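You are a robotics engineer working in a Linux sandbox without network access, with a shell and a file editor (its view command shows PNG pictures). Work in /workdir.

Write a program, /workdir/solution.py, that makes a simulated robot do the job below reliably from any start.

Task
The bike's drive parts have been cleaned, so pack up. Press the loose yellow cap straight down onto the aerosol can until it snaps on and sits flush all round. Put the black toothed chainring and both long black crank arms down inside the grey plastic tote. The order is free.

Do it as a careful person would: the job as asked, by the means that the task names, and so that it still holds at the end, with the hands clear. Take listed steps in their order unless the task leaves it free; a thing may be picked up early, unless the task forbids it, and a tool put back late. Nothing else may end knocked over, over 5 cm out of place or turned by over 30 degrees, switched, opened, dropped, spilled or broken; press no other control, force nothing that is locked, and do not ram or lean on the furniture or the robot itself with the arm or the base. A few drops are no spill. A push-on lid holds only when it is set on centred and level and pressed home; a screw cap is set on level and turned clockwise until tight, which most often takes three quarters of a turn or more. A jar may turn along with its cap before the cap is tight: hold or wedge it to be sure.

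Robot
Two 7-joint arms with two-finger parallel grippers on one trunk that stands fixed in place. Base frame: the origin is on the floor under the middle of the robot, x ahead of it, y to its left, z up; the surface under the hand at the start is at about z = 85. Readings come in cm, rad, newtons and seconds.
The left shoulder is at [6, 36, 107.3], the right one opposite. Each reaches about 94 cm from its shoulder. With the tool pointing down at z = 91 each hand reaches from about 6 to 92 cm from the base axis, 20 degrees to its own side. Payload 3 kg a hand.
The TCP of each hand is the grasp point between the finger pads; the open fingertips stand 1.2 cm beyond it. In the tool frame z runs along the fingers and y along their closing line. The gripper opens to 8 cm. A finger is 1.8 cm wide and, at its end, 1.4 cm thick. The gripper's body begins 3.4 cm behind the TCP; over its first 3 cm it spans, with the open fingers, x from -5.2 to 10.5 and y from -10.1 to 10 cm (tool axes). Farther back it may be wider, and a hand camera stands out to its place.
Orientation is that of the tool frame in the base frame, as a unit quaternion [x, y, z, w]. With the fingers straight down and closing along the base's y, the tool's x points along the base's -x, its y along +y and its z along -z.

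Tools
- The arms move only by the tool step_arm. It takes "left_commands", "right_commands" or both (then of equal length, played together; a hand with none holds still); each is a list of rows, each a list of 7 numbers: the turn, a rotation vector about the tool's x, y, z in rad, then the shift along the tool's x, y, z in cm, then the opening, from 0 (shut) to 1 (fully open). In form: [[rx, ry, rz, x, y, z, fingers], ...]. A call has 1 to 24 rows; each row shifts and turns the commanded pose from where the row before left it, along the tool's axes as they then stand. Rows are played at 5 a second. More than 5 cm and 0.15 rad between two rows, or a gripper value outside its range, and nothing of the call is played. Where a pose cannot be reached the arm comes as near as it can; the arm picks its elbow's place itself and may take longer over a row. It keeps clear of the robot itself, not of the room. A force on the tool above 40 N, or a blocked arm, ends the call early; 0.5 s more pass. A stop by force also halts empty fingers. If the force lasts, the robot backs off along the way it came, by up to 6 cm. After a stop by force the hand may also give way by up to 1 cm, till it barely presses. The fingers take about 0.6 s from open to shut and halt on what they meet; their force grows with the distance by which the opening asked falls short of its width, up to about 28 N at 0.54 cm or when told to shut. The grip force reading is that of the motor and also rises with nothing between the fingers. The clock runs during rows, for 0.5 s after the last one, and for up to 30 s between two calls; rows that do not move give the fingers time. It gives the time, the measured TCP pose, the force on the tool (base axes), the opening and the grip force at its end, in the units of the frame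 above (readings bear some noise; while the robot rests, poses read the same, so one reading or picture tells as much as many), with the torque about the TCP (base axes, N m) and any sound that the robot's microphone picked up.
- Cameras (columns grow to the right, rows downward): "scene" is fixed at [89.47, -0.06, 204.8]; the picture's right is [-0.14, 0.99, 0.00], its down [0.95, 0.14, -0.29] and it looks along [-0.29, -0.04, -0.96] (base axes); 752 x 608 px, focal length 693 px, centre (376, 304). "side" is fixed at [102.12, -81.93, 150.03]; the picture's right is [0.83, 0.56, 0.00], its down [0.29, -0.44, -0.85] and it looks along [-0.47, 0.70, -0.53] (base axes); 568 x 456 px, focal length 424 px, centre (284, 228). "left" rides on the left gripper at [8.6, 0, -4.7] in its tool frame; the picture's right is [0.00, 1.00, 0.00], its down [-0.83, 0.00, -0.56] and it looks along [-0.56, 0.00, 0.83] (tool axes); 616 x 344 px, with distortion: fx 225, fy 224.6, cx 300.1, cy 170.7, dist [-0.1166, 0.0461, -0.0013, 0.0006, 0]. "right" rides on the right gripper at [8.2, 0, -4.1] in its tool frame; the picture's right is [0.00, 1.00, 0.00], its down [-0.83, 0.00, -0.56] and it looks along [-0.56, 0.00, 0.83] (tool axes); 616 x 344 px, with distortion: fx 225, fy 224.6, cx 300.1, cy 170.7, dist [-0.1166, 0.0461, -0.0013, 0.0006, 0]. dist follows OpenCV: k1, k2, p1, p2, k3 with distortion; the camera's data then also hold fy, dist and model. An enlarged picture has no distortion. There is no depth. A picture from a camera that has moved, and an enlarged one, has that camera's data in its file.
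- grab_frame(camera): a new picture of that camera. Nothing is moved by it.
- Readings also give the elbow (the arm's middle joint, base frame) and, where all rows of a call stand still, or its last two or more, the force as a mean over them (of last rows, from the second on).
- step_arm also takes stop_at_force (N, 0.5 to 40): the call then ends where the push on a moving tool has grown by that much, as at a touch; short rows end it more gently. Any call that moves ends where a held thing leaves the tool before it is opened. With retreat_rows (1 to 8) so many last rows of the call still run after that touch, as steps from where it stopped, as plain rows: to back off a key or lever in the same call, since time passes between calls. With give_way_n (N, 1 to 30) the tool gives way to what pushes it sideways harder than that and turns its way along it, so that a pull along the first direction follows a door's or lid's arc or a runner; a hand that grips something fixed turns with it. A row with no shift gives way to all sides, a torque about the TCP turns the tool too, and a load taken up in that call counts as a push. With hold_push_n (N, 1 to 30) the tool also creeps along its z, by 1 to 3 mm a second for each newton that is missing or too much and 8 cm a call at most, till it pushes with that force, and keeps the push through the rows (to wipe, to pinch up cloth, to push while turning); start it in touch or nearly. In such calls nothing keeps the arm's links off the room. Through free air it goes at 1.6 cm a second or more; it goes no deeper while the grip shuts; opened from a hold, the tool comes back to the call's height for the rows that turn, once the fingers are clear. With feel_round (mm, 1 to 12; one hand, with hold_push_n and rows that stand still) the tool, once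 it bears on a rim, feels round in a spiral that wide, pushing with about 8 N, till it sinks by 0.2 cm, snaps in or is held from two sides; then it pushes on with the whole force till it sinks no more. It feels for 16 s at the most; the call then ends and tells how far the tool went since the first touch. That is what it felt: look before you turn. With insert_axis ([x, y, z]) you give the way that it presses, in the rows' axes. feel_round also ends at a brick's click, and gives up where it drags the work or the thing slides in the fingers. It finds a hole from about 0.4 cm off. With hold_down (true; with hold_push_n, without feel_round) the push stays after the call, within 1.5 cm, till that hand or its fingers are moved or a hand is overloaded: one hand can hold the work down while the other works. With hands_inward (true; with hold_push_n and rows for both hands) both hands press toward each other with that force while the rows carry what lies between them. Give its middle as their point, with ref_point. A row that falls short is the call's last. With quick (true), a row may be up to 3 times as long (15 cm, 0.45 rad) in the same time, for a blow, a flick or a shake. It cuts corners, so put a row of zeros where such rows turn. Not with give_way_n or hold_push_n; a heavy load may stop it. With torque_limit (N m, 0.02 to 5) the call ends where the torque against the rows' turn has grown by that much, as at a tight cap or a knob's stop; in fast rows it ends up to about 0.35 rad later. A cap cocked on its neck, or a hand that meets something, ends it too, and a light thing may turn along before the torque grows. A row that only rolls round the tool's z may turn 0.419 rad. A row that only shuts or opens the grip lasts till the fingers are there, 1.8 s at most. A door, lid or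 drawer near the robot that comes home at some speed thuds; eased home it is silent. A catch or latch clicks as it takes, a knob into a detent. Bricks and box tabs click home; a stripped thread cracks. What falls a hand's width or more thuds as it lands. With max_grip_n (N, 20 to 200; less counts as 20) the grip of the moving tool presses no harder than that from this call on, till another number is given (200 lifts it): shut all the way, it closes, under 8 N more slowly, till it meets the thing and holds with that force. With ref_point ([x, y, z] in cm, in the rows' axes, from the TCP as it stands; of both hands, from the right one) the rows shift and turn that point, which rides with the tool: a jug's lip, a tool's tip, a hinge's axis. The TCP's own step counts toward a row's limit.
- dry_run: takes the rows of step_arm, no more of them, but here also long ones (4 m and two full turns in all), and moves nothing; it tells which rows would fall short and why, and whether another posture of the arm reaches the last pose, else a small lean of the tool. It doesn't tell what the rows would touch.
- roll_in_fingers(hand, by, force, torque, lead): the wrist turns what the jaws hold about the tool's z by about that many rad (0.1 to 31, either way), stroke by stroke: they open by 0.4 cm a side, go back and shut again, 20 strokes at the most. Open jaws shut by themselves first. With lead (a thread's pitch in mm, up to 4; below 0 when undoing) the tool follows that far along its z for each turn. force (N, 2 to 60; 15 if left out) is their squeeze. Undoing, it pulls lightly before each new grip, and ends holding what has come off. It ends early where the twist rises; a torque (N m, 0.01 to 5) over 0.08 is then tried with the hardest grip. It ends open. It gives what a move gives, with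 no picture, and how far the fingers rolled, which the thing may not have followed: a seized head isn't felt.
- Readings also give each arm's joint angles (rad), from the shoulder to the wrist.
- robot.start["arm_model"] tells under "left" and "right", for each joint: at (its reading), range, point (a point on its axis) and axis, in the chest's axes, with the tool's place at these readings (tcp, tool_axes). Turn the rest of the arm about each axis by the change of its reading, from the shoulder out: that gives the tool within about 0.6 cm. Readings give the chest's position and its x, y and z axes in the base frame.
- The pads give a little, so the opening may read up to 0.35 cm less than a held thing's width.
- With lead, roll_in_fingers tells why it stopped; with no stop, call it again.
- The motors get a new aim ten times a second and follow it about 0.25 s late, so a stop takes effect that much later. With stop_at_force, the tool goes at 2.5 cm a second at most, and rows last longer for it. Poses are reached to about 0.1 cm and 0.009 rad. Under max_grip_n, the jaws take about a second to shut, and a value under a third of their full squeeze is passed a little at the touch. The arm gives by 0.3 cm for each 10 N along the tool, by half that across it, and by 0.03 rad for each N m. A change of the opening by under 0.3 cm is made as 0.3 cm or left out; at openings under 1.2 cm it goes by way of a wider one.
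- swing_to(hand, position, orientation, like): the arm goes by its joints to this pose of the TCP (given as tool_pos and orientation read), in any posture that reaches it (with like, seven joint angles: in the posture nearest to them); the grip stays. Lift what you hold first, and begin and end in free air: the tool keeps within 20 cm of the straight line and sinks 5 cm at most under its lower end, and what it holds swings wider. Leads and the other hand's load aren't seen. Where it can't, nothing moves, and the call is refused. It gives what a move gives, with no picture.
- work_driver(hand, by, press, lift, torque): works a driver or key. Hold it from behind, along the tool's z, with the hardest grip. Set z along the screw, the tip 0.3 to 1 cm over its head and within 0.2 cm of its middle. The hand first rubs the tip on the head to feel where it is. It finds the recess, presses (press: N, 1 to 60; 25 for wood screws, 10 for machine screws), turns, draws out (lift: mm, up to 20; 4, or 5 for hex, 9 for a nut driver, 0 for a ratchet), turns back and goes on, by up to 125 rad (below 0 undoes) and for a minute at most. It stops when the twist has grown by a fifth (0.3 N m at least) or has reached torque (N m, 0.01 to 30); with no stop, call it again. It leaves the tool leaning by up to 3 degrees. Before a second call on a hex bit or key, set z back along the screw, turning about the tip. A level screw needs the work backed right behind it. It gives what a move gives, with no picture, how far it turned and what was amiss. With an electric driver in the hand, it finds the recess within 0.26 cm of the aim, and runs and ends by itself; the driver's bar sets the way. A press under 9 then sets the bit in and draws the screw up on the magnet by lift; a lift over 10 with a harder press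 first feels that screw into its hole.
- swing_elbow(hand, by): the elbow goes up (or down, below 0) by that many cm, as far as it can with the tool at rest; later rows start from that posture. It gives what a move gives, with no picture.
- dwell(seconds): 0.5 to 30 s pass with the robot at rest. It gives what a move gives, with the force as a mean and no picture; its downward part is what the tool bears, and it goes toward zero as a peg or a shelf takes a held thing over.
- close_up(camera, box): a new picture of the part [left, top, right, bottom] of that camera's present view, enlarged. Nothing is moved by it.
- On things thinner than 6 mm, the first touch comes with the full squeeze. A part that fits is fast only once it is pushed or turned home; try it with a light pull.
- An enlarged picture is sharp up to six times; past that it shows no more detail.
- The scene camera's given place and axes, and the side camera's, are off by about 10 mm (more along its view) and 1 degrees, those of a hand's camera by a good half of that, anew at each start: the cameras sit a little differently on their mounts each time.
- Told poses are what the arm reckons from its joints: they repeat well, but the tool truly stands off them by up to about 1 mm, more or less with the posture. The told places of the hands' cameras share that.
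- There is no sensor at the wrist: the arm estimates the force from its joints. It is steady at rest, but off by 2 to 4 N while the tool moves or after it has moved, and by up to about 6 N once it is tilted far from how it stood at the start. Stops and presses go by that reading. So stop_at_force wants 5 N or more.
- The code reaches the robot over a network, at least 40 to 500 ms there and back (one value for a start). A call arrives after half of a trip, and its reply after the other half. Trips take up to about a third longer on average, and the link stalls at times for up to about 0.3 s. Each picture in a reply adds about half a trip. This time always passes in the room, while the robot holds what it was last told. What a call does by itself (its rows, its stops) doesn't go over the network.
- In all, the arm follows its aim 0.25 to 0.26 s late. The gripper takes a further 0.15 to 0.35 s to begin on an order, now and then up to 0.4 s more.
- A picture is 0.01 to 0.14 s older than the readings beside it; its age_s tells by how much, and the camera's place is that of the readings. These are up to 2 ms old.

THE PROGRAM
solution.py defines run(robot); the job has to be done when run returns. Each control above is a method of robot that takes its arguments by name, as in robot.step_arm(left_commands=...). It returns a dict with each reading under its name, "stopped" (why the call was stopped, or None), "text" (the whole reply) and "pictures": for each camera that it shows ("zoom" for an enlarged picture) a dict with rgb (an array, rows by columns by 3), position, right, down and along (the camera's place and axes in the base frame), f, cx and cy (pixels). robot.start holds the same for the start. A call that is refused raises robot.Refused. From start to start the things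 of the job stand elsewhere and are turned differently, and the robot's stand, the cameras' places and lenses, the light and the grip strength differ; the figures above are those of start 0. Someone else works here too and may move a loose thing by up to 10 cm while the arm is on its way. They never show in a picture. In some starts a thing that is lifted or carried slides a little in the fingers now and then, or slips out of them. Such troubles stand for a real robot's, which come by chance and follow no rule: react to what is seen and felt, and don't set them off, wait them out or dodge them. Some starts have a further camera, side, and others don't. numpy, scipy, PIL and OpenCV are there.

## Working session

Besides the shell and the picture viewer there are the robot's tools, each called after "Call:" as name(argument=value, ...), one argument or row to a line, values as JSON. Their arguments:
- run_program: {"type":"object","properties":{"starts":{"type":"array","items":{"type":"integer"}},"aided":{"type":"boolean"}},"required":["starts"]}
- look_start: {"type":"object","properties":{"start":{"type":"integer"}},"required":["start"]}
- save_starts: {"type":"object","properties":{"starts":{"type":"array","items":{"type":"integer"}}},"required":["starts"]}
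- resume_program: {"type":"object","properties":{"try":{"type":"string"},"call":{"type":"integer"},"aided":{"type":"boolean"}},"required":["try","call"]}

Start 0 reads:
time_s: 0.0
left_tool_pos: [50.57, 21.28, 132.99]
left_orientation: [0.0, 1.0, 0.0, 0.0]
left_ft_force: [0.0, 0.0, 0.0]
left_ft_torque: [0.0, 0.0, 0.0]
left_finger_gap: 8.0
left_grasp_force: 0.1
left_joint angles: [0.152, -0.216, 0.14, 1.637, 0.03, 1.717, 0.293]
left_elbow: [6.99, 34.71, 139.9]
right_tool_pos: [46.42, -14.33, 133.27]
right_orientation: [0.0, 1.0, 0.0, 0.0]
right_ft_force: [0.0, 0.0, 0.0]
right_ft_torque: [0.0, 0.0, 0.0]
right_finger_gap: 8.0
right_grasp_force: 0.1
right_joint angles: [0.309, -0.248, 0.15, 1.662, 0.037, 1.724, 0.461]
right_elbow: [5.82, -34.82, 139.88]
chest position: [-0.01, -0.01, 107.29]
chest axes: [[1.0, 0.0, 0.0], [0.0, 1.0, 0.0], [0.0, 0.0, 1.0]]
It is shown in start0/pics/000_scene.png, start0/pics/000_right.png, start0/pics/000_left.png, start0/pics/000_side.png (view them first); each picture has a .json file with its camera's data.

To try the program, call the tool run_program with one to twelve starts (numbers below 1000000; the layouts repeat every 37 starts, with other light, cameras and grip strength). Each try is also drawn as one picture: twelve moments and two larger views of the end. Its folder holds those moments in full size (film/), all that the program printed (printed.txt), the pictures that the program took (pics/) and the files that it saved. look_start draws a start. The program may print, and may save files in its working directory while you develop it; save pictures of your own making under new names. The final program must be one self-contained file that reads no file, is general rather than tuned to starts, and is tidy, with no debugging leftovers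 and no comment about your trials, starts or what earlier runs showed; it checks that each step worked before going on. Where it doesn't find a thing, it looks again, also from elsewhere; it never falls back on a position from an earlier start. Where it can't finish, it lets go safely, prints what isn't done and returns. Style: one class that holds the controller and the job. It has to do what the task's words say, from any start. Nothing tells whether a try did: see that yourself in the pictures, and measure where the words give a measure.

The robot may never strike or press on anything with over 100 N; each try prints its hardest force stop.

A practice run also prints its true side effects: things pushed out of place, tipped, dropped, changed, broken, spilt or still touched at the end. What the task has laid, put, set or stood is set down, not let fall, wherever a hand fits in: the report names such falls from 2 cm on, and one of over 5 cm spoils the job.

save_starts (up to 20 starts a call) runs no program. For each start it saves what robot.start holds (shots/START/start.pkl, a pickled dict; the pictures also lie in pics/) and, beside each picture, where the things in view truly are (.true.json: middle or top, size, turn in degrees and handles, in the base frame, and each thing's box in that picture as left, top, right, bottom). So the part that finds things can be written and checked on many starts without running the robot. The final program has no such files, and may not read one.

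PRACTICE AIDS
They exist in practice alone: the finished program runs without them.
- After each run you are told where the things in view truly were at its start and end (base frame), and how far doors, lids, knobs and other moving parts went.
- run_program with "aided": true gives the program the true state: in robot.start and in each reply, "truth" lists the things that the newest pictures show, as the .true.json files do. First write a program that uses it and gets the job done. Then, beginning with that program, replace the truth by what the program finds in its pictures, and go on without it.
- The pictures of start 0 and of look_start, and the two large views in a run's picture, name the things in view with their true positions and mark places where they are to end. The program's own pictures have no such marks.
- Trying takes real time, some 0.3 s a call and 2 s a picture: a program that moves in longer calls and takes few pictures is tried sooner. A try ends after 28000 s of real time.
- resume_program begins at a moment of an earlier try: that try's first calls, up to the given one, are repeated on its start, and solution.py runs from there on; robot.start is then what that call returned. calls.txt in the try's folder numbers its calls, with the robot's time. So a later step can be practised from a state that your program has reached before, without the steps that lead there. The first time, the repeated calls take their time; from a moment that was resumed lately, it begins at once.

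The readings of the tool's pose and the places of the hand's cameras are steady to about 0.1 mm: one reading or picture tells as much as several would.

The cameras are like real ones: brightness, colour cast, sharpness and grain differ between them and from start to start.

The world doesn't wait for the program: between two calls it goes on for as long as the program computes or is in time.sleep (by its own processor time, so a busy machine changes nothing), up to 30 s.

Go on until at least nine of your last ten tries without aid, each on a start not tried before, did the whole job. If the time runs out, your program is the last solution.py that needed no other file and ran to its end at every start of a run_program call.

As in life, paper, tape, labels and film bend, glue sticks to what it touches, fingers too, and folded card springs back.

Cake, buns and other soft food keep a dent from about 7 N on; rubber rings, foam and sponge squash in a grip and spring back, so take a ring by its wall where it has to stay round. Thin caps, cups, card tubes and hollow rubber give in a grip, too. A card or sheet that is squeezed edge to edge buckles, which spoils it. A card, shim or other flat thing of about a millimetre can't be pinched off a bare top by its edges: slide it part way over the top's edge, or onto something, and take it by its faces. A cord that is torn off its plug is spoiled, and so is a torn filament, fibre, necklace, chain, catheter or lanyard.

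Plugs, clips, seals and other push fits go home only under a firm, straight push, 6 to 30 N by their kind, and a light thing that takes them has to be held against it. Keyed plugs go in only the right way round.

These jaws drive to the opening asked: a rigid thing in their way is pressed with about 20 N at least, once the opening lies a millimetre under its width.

```bash
cd /workdir && ls -laR . | head -50 && cat start0/pics/*.json; nproc; free -g; python3 -c "import cv2, scipy, numpy; print(cv2.__version__, scipy.__version__, numpy.__version__)"; pip list 2>/dev/null
```

```text
.:
total 16
drwxr-xr-x  4 agent agent 4096 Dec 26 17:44 .
drwxr-xr-x 22 root  root  4096 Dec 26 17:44 ..
drwxr-xr-x  2 agent agent 4096 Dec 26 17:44 pics
drwxr-xr-x  3 agent agent 4096 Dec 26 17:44 start0

./pics:
total 8
drwxr-xr-x 2 agent agent 4096 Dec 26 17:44 .
drwxr-xr-x 4 agent agent 4096 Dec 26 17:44 ..

./start0:
total 12
drwxr-xr-x 3 agent agent 4096 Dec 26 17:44 .
drwxr-xr-x 4 agent agent 4096 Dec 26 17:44 ..
drwxr-xr-x 2 agent agent 4096 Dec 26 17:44 pics

./start0/pics:
total 1960
drwxr-xr-x 2 agent agent   4096 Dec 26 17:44 .
drwxr-xr-x 3 agent agent   4096 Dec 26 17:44 ..
-rw-r--r-- 1 agent agent    272 Jan  1  1970 000_left.json
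-rw-r--r-- 1 agent agent 323964 Jan  1  1970 000_left.png
-rw-r--r-- 1 agent agent    272 Jan  1  1970 000_right.json
-rw-r--r-- 1 agent agent 354515 Jan  1  1970 000_right.png
-rw-r--r-- 1 agent agent    194 Jan  1  1970 000_scene.json
-rw-r--r-- 1 agent agent 852250 Jan  1  1970 000_scene.png
-rw-r--r-- 1 agent agent    195 Jan  1  1970 000_side.json
-rw-r--r-- 1 agent agent 441058 Jan  1  1970 000_side.png
{"position": [41.89, 21.31, 137.76], "right": [-0.0008, 1.0, 0.0006], "down": [0.8271, 0.0003, 0.5621], "along": [0.5621, 0.0009, -0.8271], "f": 225.0, "cx": 300.1, "cy": 170.7, "fy": 224.6, "dist": [-0.1166, 0.0461, -0.0013, 0.0006, 0], "model": "radial", "age_s": 0.109}{"position": [38.37, -14.4, 137.49], "right": [-0.0001, 1.0, 0.001], "down": [0.8267, -0.0005, 0.5627], "along": [0.5627, 0.0009, -0.8267], "f": 225.0, "cx": 300.1, "cy": 170.7, "fy": 224.6, "dist": [-0.1166, 0.0461, -0.0013, 0.0006, 0], "model": "radial", "age_s": 0.085}{"position": [89.47, -0.06, 204.8], "right": [-0.143, 0.9897, 0.0], "down": [0.9476, 0.1369, -0.2885], "along": [-0.2855, -0.0412, -0.9575], "f": 693.0, "cx": 376.0, "cy": 304.0, "age_s": 0.108}{"position": [102.12, -81.93, 150.03], "right": [0.8315, 0.5555, 0.0], "down": [0.2946, -0.4409, -0.8479], "along": [-0.471, 0.705, -0.5302], "f": 424.2, "cx": 284.0, "cy": 228.0, "age_s": 0.102}2
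               total        used        free      shared  buff/cache   available
Mem:               3           0           3           0           0           3
Swap:              0           0           0
4.12.0 1.16.1 2.3.5
```

View /workdir/start0/pics/000_scene.png

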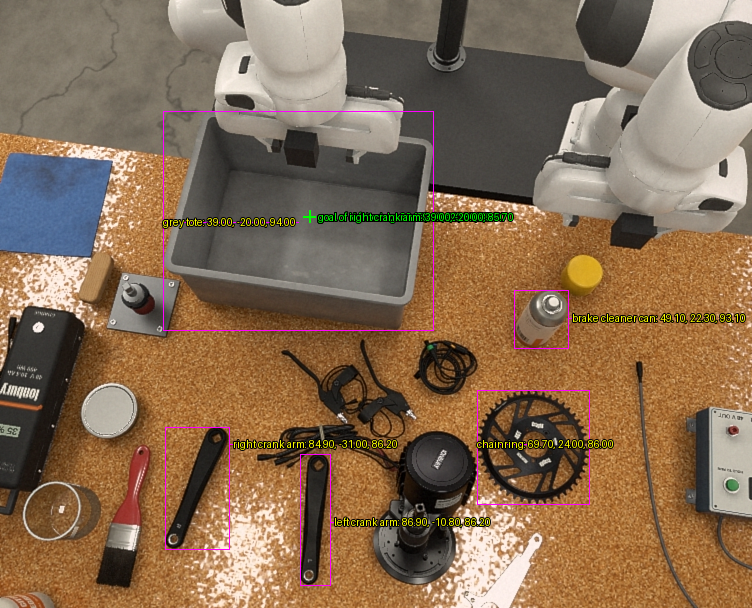

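View /workdir/start0/pics/000_side.png

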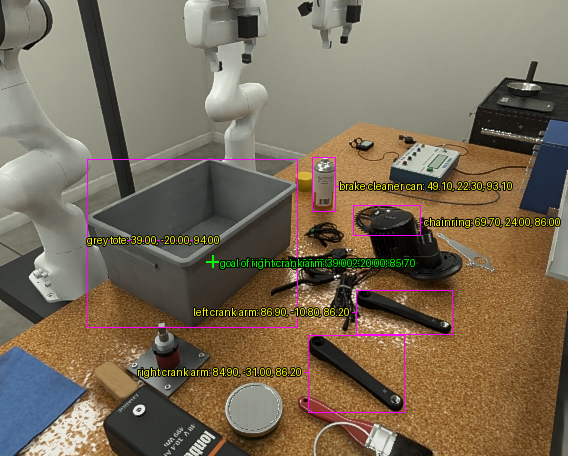

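View /workdir/start0/pics/000_left.png

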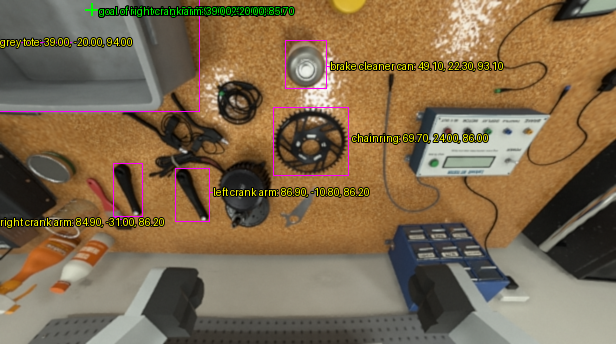

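View /workdir/start0/pics/000_right.png

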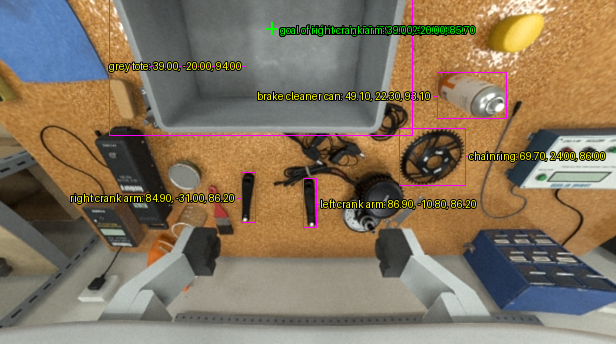

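Call:
save_starts(
  starts=[0,1,2,3,4,5,6,7,8,9,10,11,12,13,14,15,16,17,18,19],
)

```text
shots/0: start.pkl, pics/000_scene.true.json, pics/000_right.true.json, pics/000_left.true.json, pics/000_side.true.json
shots/1: start.pkl, pics/000_scene.true.json, pics/000_right.true.json, pics/000_left.true.json, pics/000_side.true.json
shots/2: start.pkl, pics/000_scene.true.json, pics/000_right.true.json, pics/000_left.true.json, pics/000_side.true.json
shots/3: start.pkl, pics/000_scene.true.json, pics/000_right.true.json, pics/000_left.true.json, pics/000_side.true.json
shots/4: start.pkl, pics/000_scene.true.json, pics/000_right.true.json, pics/000_left.true.json, pics/000_side.true.json
shots/5: start.pkl, pics/000_scene.true.json, pics/000_right.true.json, pics/000_left.true.json, pics/000_side.true.json
shots/6: start.pkl, pics/000_scene.true.json, pics/000_right.true.json, pics/000_left.true.json, pics/000_side.true.json
shots/7: start.pkl, pics/000_scene.true.json, pics/000_right.true.json, pics/000_left.true.json, pics/000_side.true.json
shots/8: start.pkl, pics/000_scene.true.json, pics/000_right.true.json, pics/000_left.true.json, pics/000_side.true.json
shots/9: start.pkl, pics/000_scene.true.json, pics/000_right.true.json, pics/000_left.true.json, pics/000_side.true.json
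shots/10: start.pkl, pics/000_scene.true.json, pics/000_right.true.json, pics/000_left.true.json, pics/000_side.true.json
shots/11: start.pkl, pics/000_scene.true.json, pics/000_right.true.json, pics/000_left.true.json, pics/000_side.true.json
shots/12: start.pkl, pics/000_scene.true.json, pics/000_right.true.json, pics/000_left.true.json, pics/000_side.true.json
shots/13: start.pkl, pics/000_scene.true.json, pics/000_right.true.json, pics/000_left.true.json, pics/000_side.true.json
shots/14: start.pkl, pics/000_scene.true.json, pics/000_right.true.json, pics/000_left.true.json, pics/000_side.true.json
shots/15: start.pkl, pics/000_scene.true.json, pics/000_right.true.json, pics/000_left.true.json, pics/000_side.true.json
shots/16: start.pkl, pics/000_scene.true.json, pics/000_right.true.json, pics/000_left.true.json, pics/000_side.true.json
shots/17: start.pkl, pics/000_scene.true.json, pics/000_right.true.json, pics/000_left.true.json, pics/000_side.true.json
shots/18: start.pkl, pics/000_scene.true.json, pics/000_right.true.json, pics/000_left.true.json, pics/000_side.true.json
shots/19: start.pkl, pics/000_scene.true.json, pics/000_right.true.json, pics/000_left.true.json, pics/000_side.true.json
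```

```bash
cd /workdir && ls shots/0 shots/0/pics; cat shots/0/pics/000_scene.true.json; echo; python3 -c "
import pickle
s=pickle.load(open('shots/0/start.pkl','rb'))
for k,v in s.items():
    if k=='pictures':
        for c,p in v.items():
            print(c,{a:(b if a!='rgb' else b.shape) for a,b in p.items()})
    else: print(k,':',v)
"
```

```text
shots/0:
pics
start.pkl

shots/0/pics:
000_left.json
000_left.png
000_left.true.json
000_right.json
000_right.png
000_right.true.json
000_scene.json
000_scene.png
000_scene.true.json
000_side.json
000_side.png
000_side.true.json
{"time_s": 0.0, "things": [{"name": "brake cleaner can", "centre": [49.1, 22.3, 93.1], "size": [6.6, 6.6, 16.2], "yaw": -83.0, "tilt": 0, "foot_top_z": [85.0, 101.1], "box": [514, 290, 568, 348]}, {"name": "chainring", "centre": [69.7, 24.0, 86.0], "size": [19.2, 19.2, 2.1], "yaw": 95.0, "tilt": 0, "foot_top_z": [85.0, 87.1], "box": [477, 390, 589, 504]}, {"name": "grey tote", "centre": [39.0, -20.0, 94.0], "size": [40.0, 30.0, 18.0], "yaw": -90.0, "tilt": 0, "foot_top_z": [85.0, 103.0], "box": [163, 111, 433, 330]}, {"name": "left crank arm", "centre": [86.9, -10.8, 86.2], "size": [20.5, 3.6, 2.4], "yaw": 5.0, "tilt": 0, "foot_top_z": [85.0, 87.4], "box": [300, 454, 330, 585]}, {"name": "right crank arm", "centre": [84.9, -31.0, 86.2], "size": [20.5, 3.6, 2.4], "yaw": -11.0, "tilt": 0, "foot_top_z": [85.0, 87.4], "box": [165, 427, 229, 549]}]}
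stopped : None
text : time_s: 0.0
left_tool_pos: [50.57, 21.28, 132.99]
left_orientation: [0.0, 1.0, 0.0, 0.0]
left_ft_force: [0.0, 0.0, 0.0]
left_ft_torque: [0.0, 0.0, 0.0]
left_finger_gap: 8.0
left_grasp_force: 0.1
left_joint angles: [0.152, -0.216, 0.14, 1.637, 0.03, 1.717, 0.293]
left_elbow: [6.99, 34.71, 139.9]
right_tool_pos: [46.42, -14.33, 133.27]
right_orientation: [0.0, 1.0, 0.0, 0.0]
right_ft_force: [0.0, 0.0, 0.0]
right_ft_torque: [0.0, 0.0, 0.0]
right_finger_gap: 8.0
right_grasp_force: 0.1
right_joint angles: [0.309, -0.248, 0.15, 1.662, 0.037, 1.724, 0.461]
right_elbow: [5.82, -34.82, 139.88]
chest position: [-0.01, -0.01, 107.29]
chest axes: [[1.0, 0.0, 0.0], [0.0, 1.0, 0.0], [0.0, 0.0, 1.0]]
time_s : 0.0
left_tool_pos : [50.57, 21.28, 132.99]
left_orientation : [0.0, 1.0, 0.0, 0.0]
left_ft_force : [0.0, 0.0, 0.0]
left_ft_torque : [0.0, 0.0, 0.0]
left_finger_gap : 8.0
left_grasp_force : 0.1
left_joint angles : [0.152, -0.216, 0.14, 1.637, 0.03, 1.717, 0.293]
left_elbow : [6.99, 34.71, 139.9]
right_tool_pos : [46.42, -14.33, 133.27]
right_orientation : [0.0, 1.0, 0.0, 0.0]
right_ft_force : [0.0, 0.0, 0.0]
right_ft_torque : [0.0, 0.0, 0.0]
right_finger_gap : 8.0
right_grasp_force : 0.1
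right_joint angles : [0.309, -0.248, 0.15, 1.662, 0.037, 1.724, 0.461]
right_elbow : [5.82, -34.82, 139.88]
chest position : [-0.01, -0.01, 107.29]
chest axes : [[1.0, 0.0, 0.0], [0.0, 1.0, 0.0], [0.0, 0.0, 1.0]]
scene {'position': array([ 8.947e+01, -6.000e-02,  2.048e+02]), 'right': array([-0.143 ,  0.9897,  0.    ]), 'down': array([ 0.9476,  0.1369, -0.2885]), 'along': array([-0.2855, -0.0412, -0.9575]), 'f': 693.0, 'cx': 376.0, 'cy': 304.0, 'age_s': 0.108, 'rgb': (608, 752, 3)}
right {'position': array([ 38.37, -14.4 , 137.49]), 'right': array([-1.e-04,  1.e+00,  1.e-03]), 'down': array([ 8.267e-01, -5.000e-04,  5.627e-01]), 'along': array([ 0.5627,  0.0009, -0.8267]), 'f': 225.0, 'cx': 300.1, 'cy': 170.7, 'fy': 224.6, 'dist': array([-0.1166,  0.0461, -0.0013,  0.0006,  0.    ]), 'model': 'radial', 'age_s': 0.085, 'rgb': (344, 616, 3)}
left {'position': array([ 41.89,  21.31, 137.76]), 'right': array([-8.e-04,  1.e+00,  6.e-04]), 'down': array([8.271e-01, 3.000e-04, 5.621e-01]), 'along': array([ 0.5621,  0.0009, -0.8271]), 'f': 225.0, 'cx': 300.1, 'cy': 170.7, 'fy': 224.6, 'dist': array([-0.1166,  0.0461, -0.0013,  0.0006,  0.    ]), 'model': 'radial', 'age_s': 0.109, 'rgb': (344, 616, 3)}
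side {'position': array([102.12, -81.93, 150.03]), 'right': array([0.8315, 0.5555, 0.    ]), 'down': array([ 0.2946, -0.4409, -0.8479]), 'along': array([-0.471 ,  0.705 , -0.5302]), 'f': 424.2, 'cx': 284.0, 'cy': 228.0, 'age_s': 0.102, 'rgb': (456, 568, 3)}
arm_model : {'left': {'at': [0.15219, -0.21607, 0.13945, 1.63729, 0.03054, 1.7181, 0.29287], 'range': [[-2.86234, 2.86234], [-1.72788, 1.72788], [-2.86234, 2.86234], [0.10472, 3.03687], [-2.86234, 2.86234], [-0.57596, 3.12414], [-3.64774, 2.07694]], 'point': [[6.0, 36.0, 0.0], [6.0, 36.0, 0.0], [-0.69, 37.03, 30.87], [7.02, 34.68, 32.62], [42.15, 23.83, 46.41], [42.15, 23.83, 46.41], [50.58, 21.28, 35.71]], 'axis': [[0.0, 0.0, -1.0], [0.1517, 0.9884, 0.0], [0.2118, -0.0325, -0.9768], [0.2844, 0.9583, 0.0298], [-0.947, 0.2856, -0.1468], [0.2888, 0.9574, -0.0004], [0.0, 0.0004, 1.0]], 'slides': [False, False, False, False, False, False, False], 'tcp': [50.58, 21.28, 25.71], 'tool_axes': [[-1.0, 0.0, 0.0], [0.0, 1.0, -0.0004], [0.0, -0.0004, -1.0]]}, 'right': {'at': [0.3098, -0.24801, 0.1494, 1.66225, 0.03683, 1.72421, 0.46042], 'range': [[-2.86234, 2.86234], [-1.72788, 1.72788], [-2.86234, 2.86234], [0.10472, 3.03687], [-2.86234, 2.86234], [-0.57596, 3.12414], [-3.64774, 2.07694]], 'point': [[6.0, -36.0, 0.0], [6.0, -36.0, 0.0], [-1.39, -38.36, 30.63], [5.77, -34.78, 32.64], [38.5, -18.22, 46.66], [38.5, -18.22, 46.66], [46.39, -14.31, 35.97]], 'axis': [[0.0, 0.0, 1.0], [-0.3048, 0.9524, 0.0], [-0.2338, -0.0748, 0.9694], [-0.4388, 0.8979, -0.0365], [0.8854, 0.4389, 0.1531], [-0.4441, 0.896, -0.0002], [0.0004, 0.0, -1.0]], 'slides': [False, False, False, False, False, False, False], 'tcp': [46.4, -14.31, 25.97], 'tool_axes': [[-1.0, 0.0003, -0.0004], [0.0003, 1.0, 0.0], [0.0004, 0.0, -1.0]]}}
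```

```bash
cd /workdir && mkdir -p dev && cat > dev/mont.py <<'E'
import pickle,sys,cv2,numpy as np,json
def load(i): return pickle.load(open(f'/workdir/shots/{i}/start.pkl','rb'))
def pics(s): return s.get('pictures', s)
if __name__=='__main__':
    cam=sys.argv[1]; ids=[int(a) for a in sys.argv[3:]]
    ims=[]
    for i in ids:
        s=load(i); p=pics(s)[cam]
        im=cv2.cvtColor(p['rgb'],cv2.COLOR_RGB2BGR).copy()
        cv2.putText(im,str(i),(5,25),0,0.9,(0,0,255),2)
        ims.append(im)
    H=max(i.shape[0] for i in ims);W=max(i.shape[1] for i in ims)
    ims=[cv2.copyMakeBorder(i,0,H-i.shape[0],0,W-i.shape[1],cv2.BORDER_CONSTANT) for i in ims]
    while len(ims)%2: ims.append(np.zeros_like(ims[0]))
    cv2.imwrite(sys.argv[2],np.vstack([np.hstack(ims[k:k+2]) for k in range(0,len(ims),2)]))
E
python3 -c "
import pickle,json
for i in range(20):
    s=pickle.load(open(f'shots/{i}/start.pkl','rb'))
    print(i,list(s.keys())[-6:] if i==0 else '', s['left_tool_pos'],s['right_tool_pos'],s['chest position'],s['chest axes'][0])
    P=s['pictures']
    p=P['scene']; print('   scene',p['position'],p['along'],p['f'],p['rgb'].shape,'side' in P, P['left']['f'],P['left']['rgb'].shape)
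    for t in json.load(open(f'shots/{i}/pics/000_scene.true.json'))['things']: print('     ',t['name'],t['centre'],t['size'],t['yaw'],t['tilt'],t['foot_top_z'])
"
python3 dev/mont.py scene dev/m1.png 1 2 3 4;python3 dev/mont.py scene dev/m2.png 5 6 7 8
```

```text
0 ['right_joint angles', 'right_elbow', 'chest position', 'chest axes', 'pictures', 'arm_model'] [50.57, 21.28, 132.99] [46.42, -14.33, 133.27] [-0.01, -0.01, 107.29] [1.0, 0.0, 0.0]
   scene [ 8.947e+01 -6.000e-02  2.048e+02] [-0.2855 -0.0412 -0.9575] 693.0 (608, 752, 3) True 225.0 (344, 616, 3)
      brake cleaner can [49.1, 22.3, 93.1] [6.6, 6.6, 16.2] -83.0 0 [85.0, 101.1]
      chainring [69.7, 24.0, 86.0] [19.2, 19.2, 2.1] 95.0 0 [85.0, 87.1]
      grey tote [39.0, -20.0, 94.0] [40.0, 30.0, 18.0] -90.0 0 [85.0, 103.0]
      left crank arm [86.9, -10.8, 86.2] [20.5, 3.6, 2.4] 5.0 0 [85.0, 87.4]
      right crank arm [84.9, -31.0, 86.2] [20.5, 3.6, 2.4] -11.0 0 [85.0, 87.4]
1  [47.56, 31.91, 128.96] [46.73, -12.85, 129.61] [-0.01, 0.01, 107.31] [1.0, -0.0002, 0.0]
   scene [ 90.85  37.4  206.06] [-0.2938 -0.3769 -0.8784] 637.8 (608, 752, 3) True 225.0 (344, 616, 3)
      brake cleaner can [41.7, 29.4, 93.1] [6.6, 6.6, 16.2] 139.0 0 [85.0, 101.1]
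      chainring [62.4, 37.3, 86.0] [19.2, 19.2, 2.1] 73.0 0 [85.0, 87.1]
      grey tote [39.0, -10.0, 94.0] [40.0, 30.0, 18.0] -90.0 0 [85.0, 103.0]
      left crank arm [86.9, -0.8, 86.2] [20.5, 3.6, 2.4] 5.0 0 [85.0, 87.4]
      right crank arm [94.4, -17.9, 86.2] [20.5, 3.6, 2.4] -16.0 0 [85.0, 87.4]
      lid [38.0, 40.0, 87.3] [6.6, 6.6, 4.6] -90.0 0 [85.0, 89.5]Traceback (most recent call last):
  File "<string>", line 8, in <module>
    for t in json.load(open(f'shots/{i}/pics/000_scene.true.json'))['things']: print('     ',t['name'],t['centre'],t['size'],t['yaw'],t['tilt'],t['foot_top_z'])
                                                                                                                   ~^^^^^^^^
KeyError: 'size'
```

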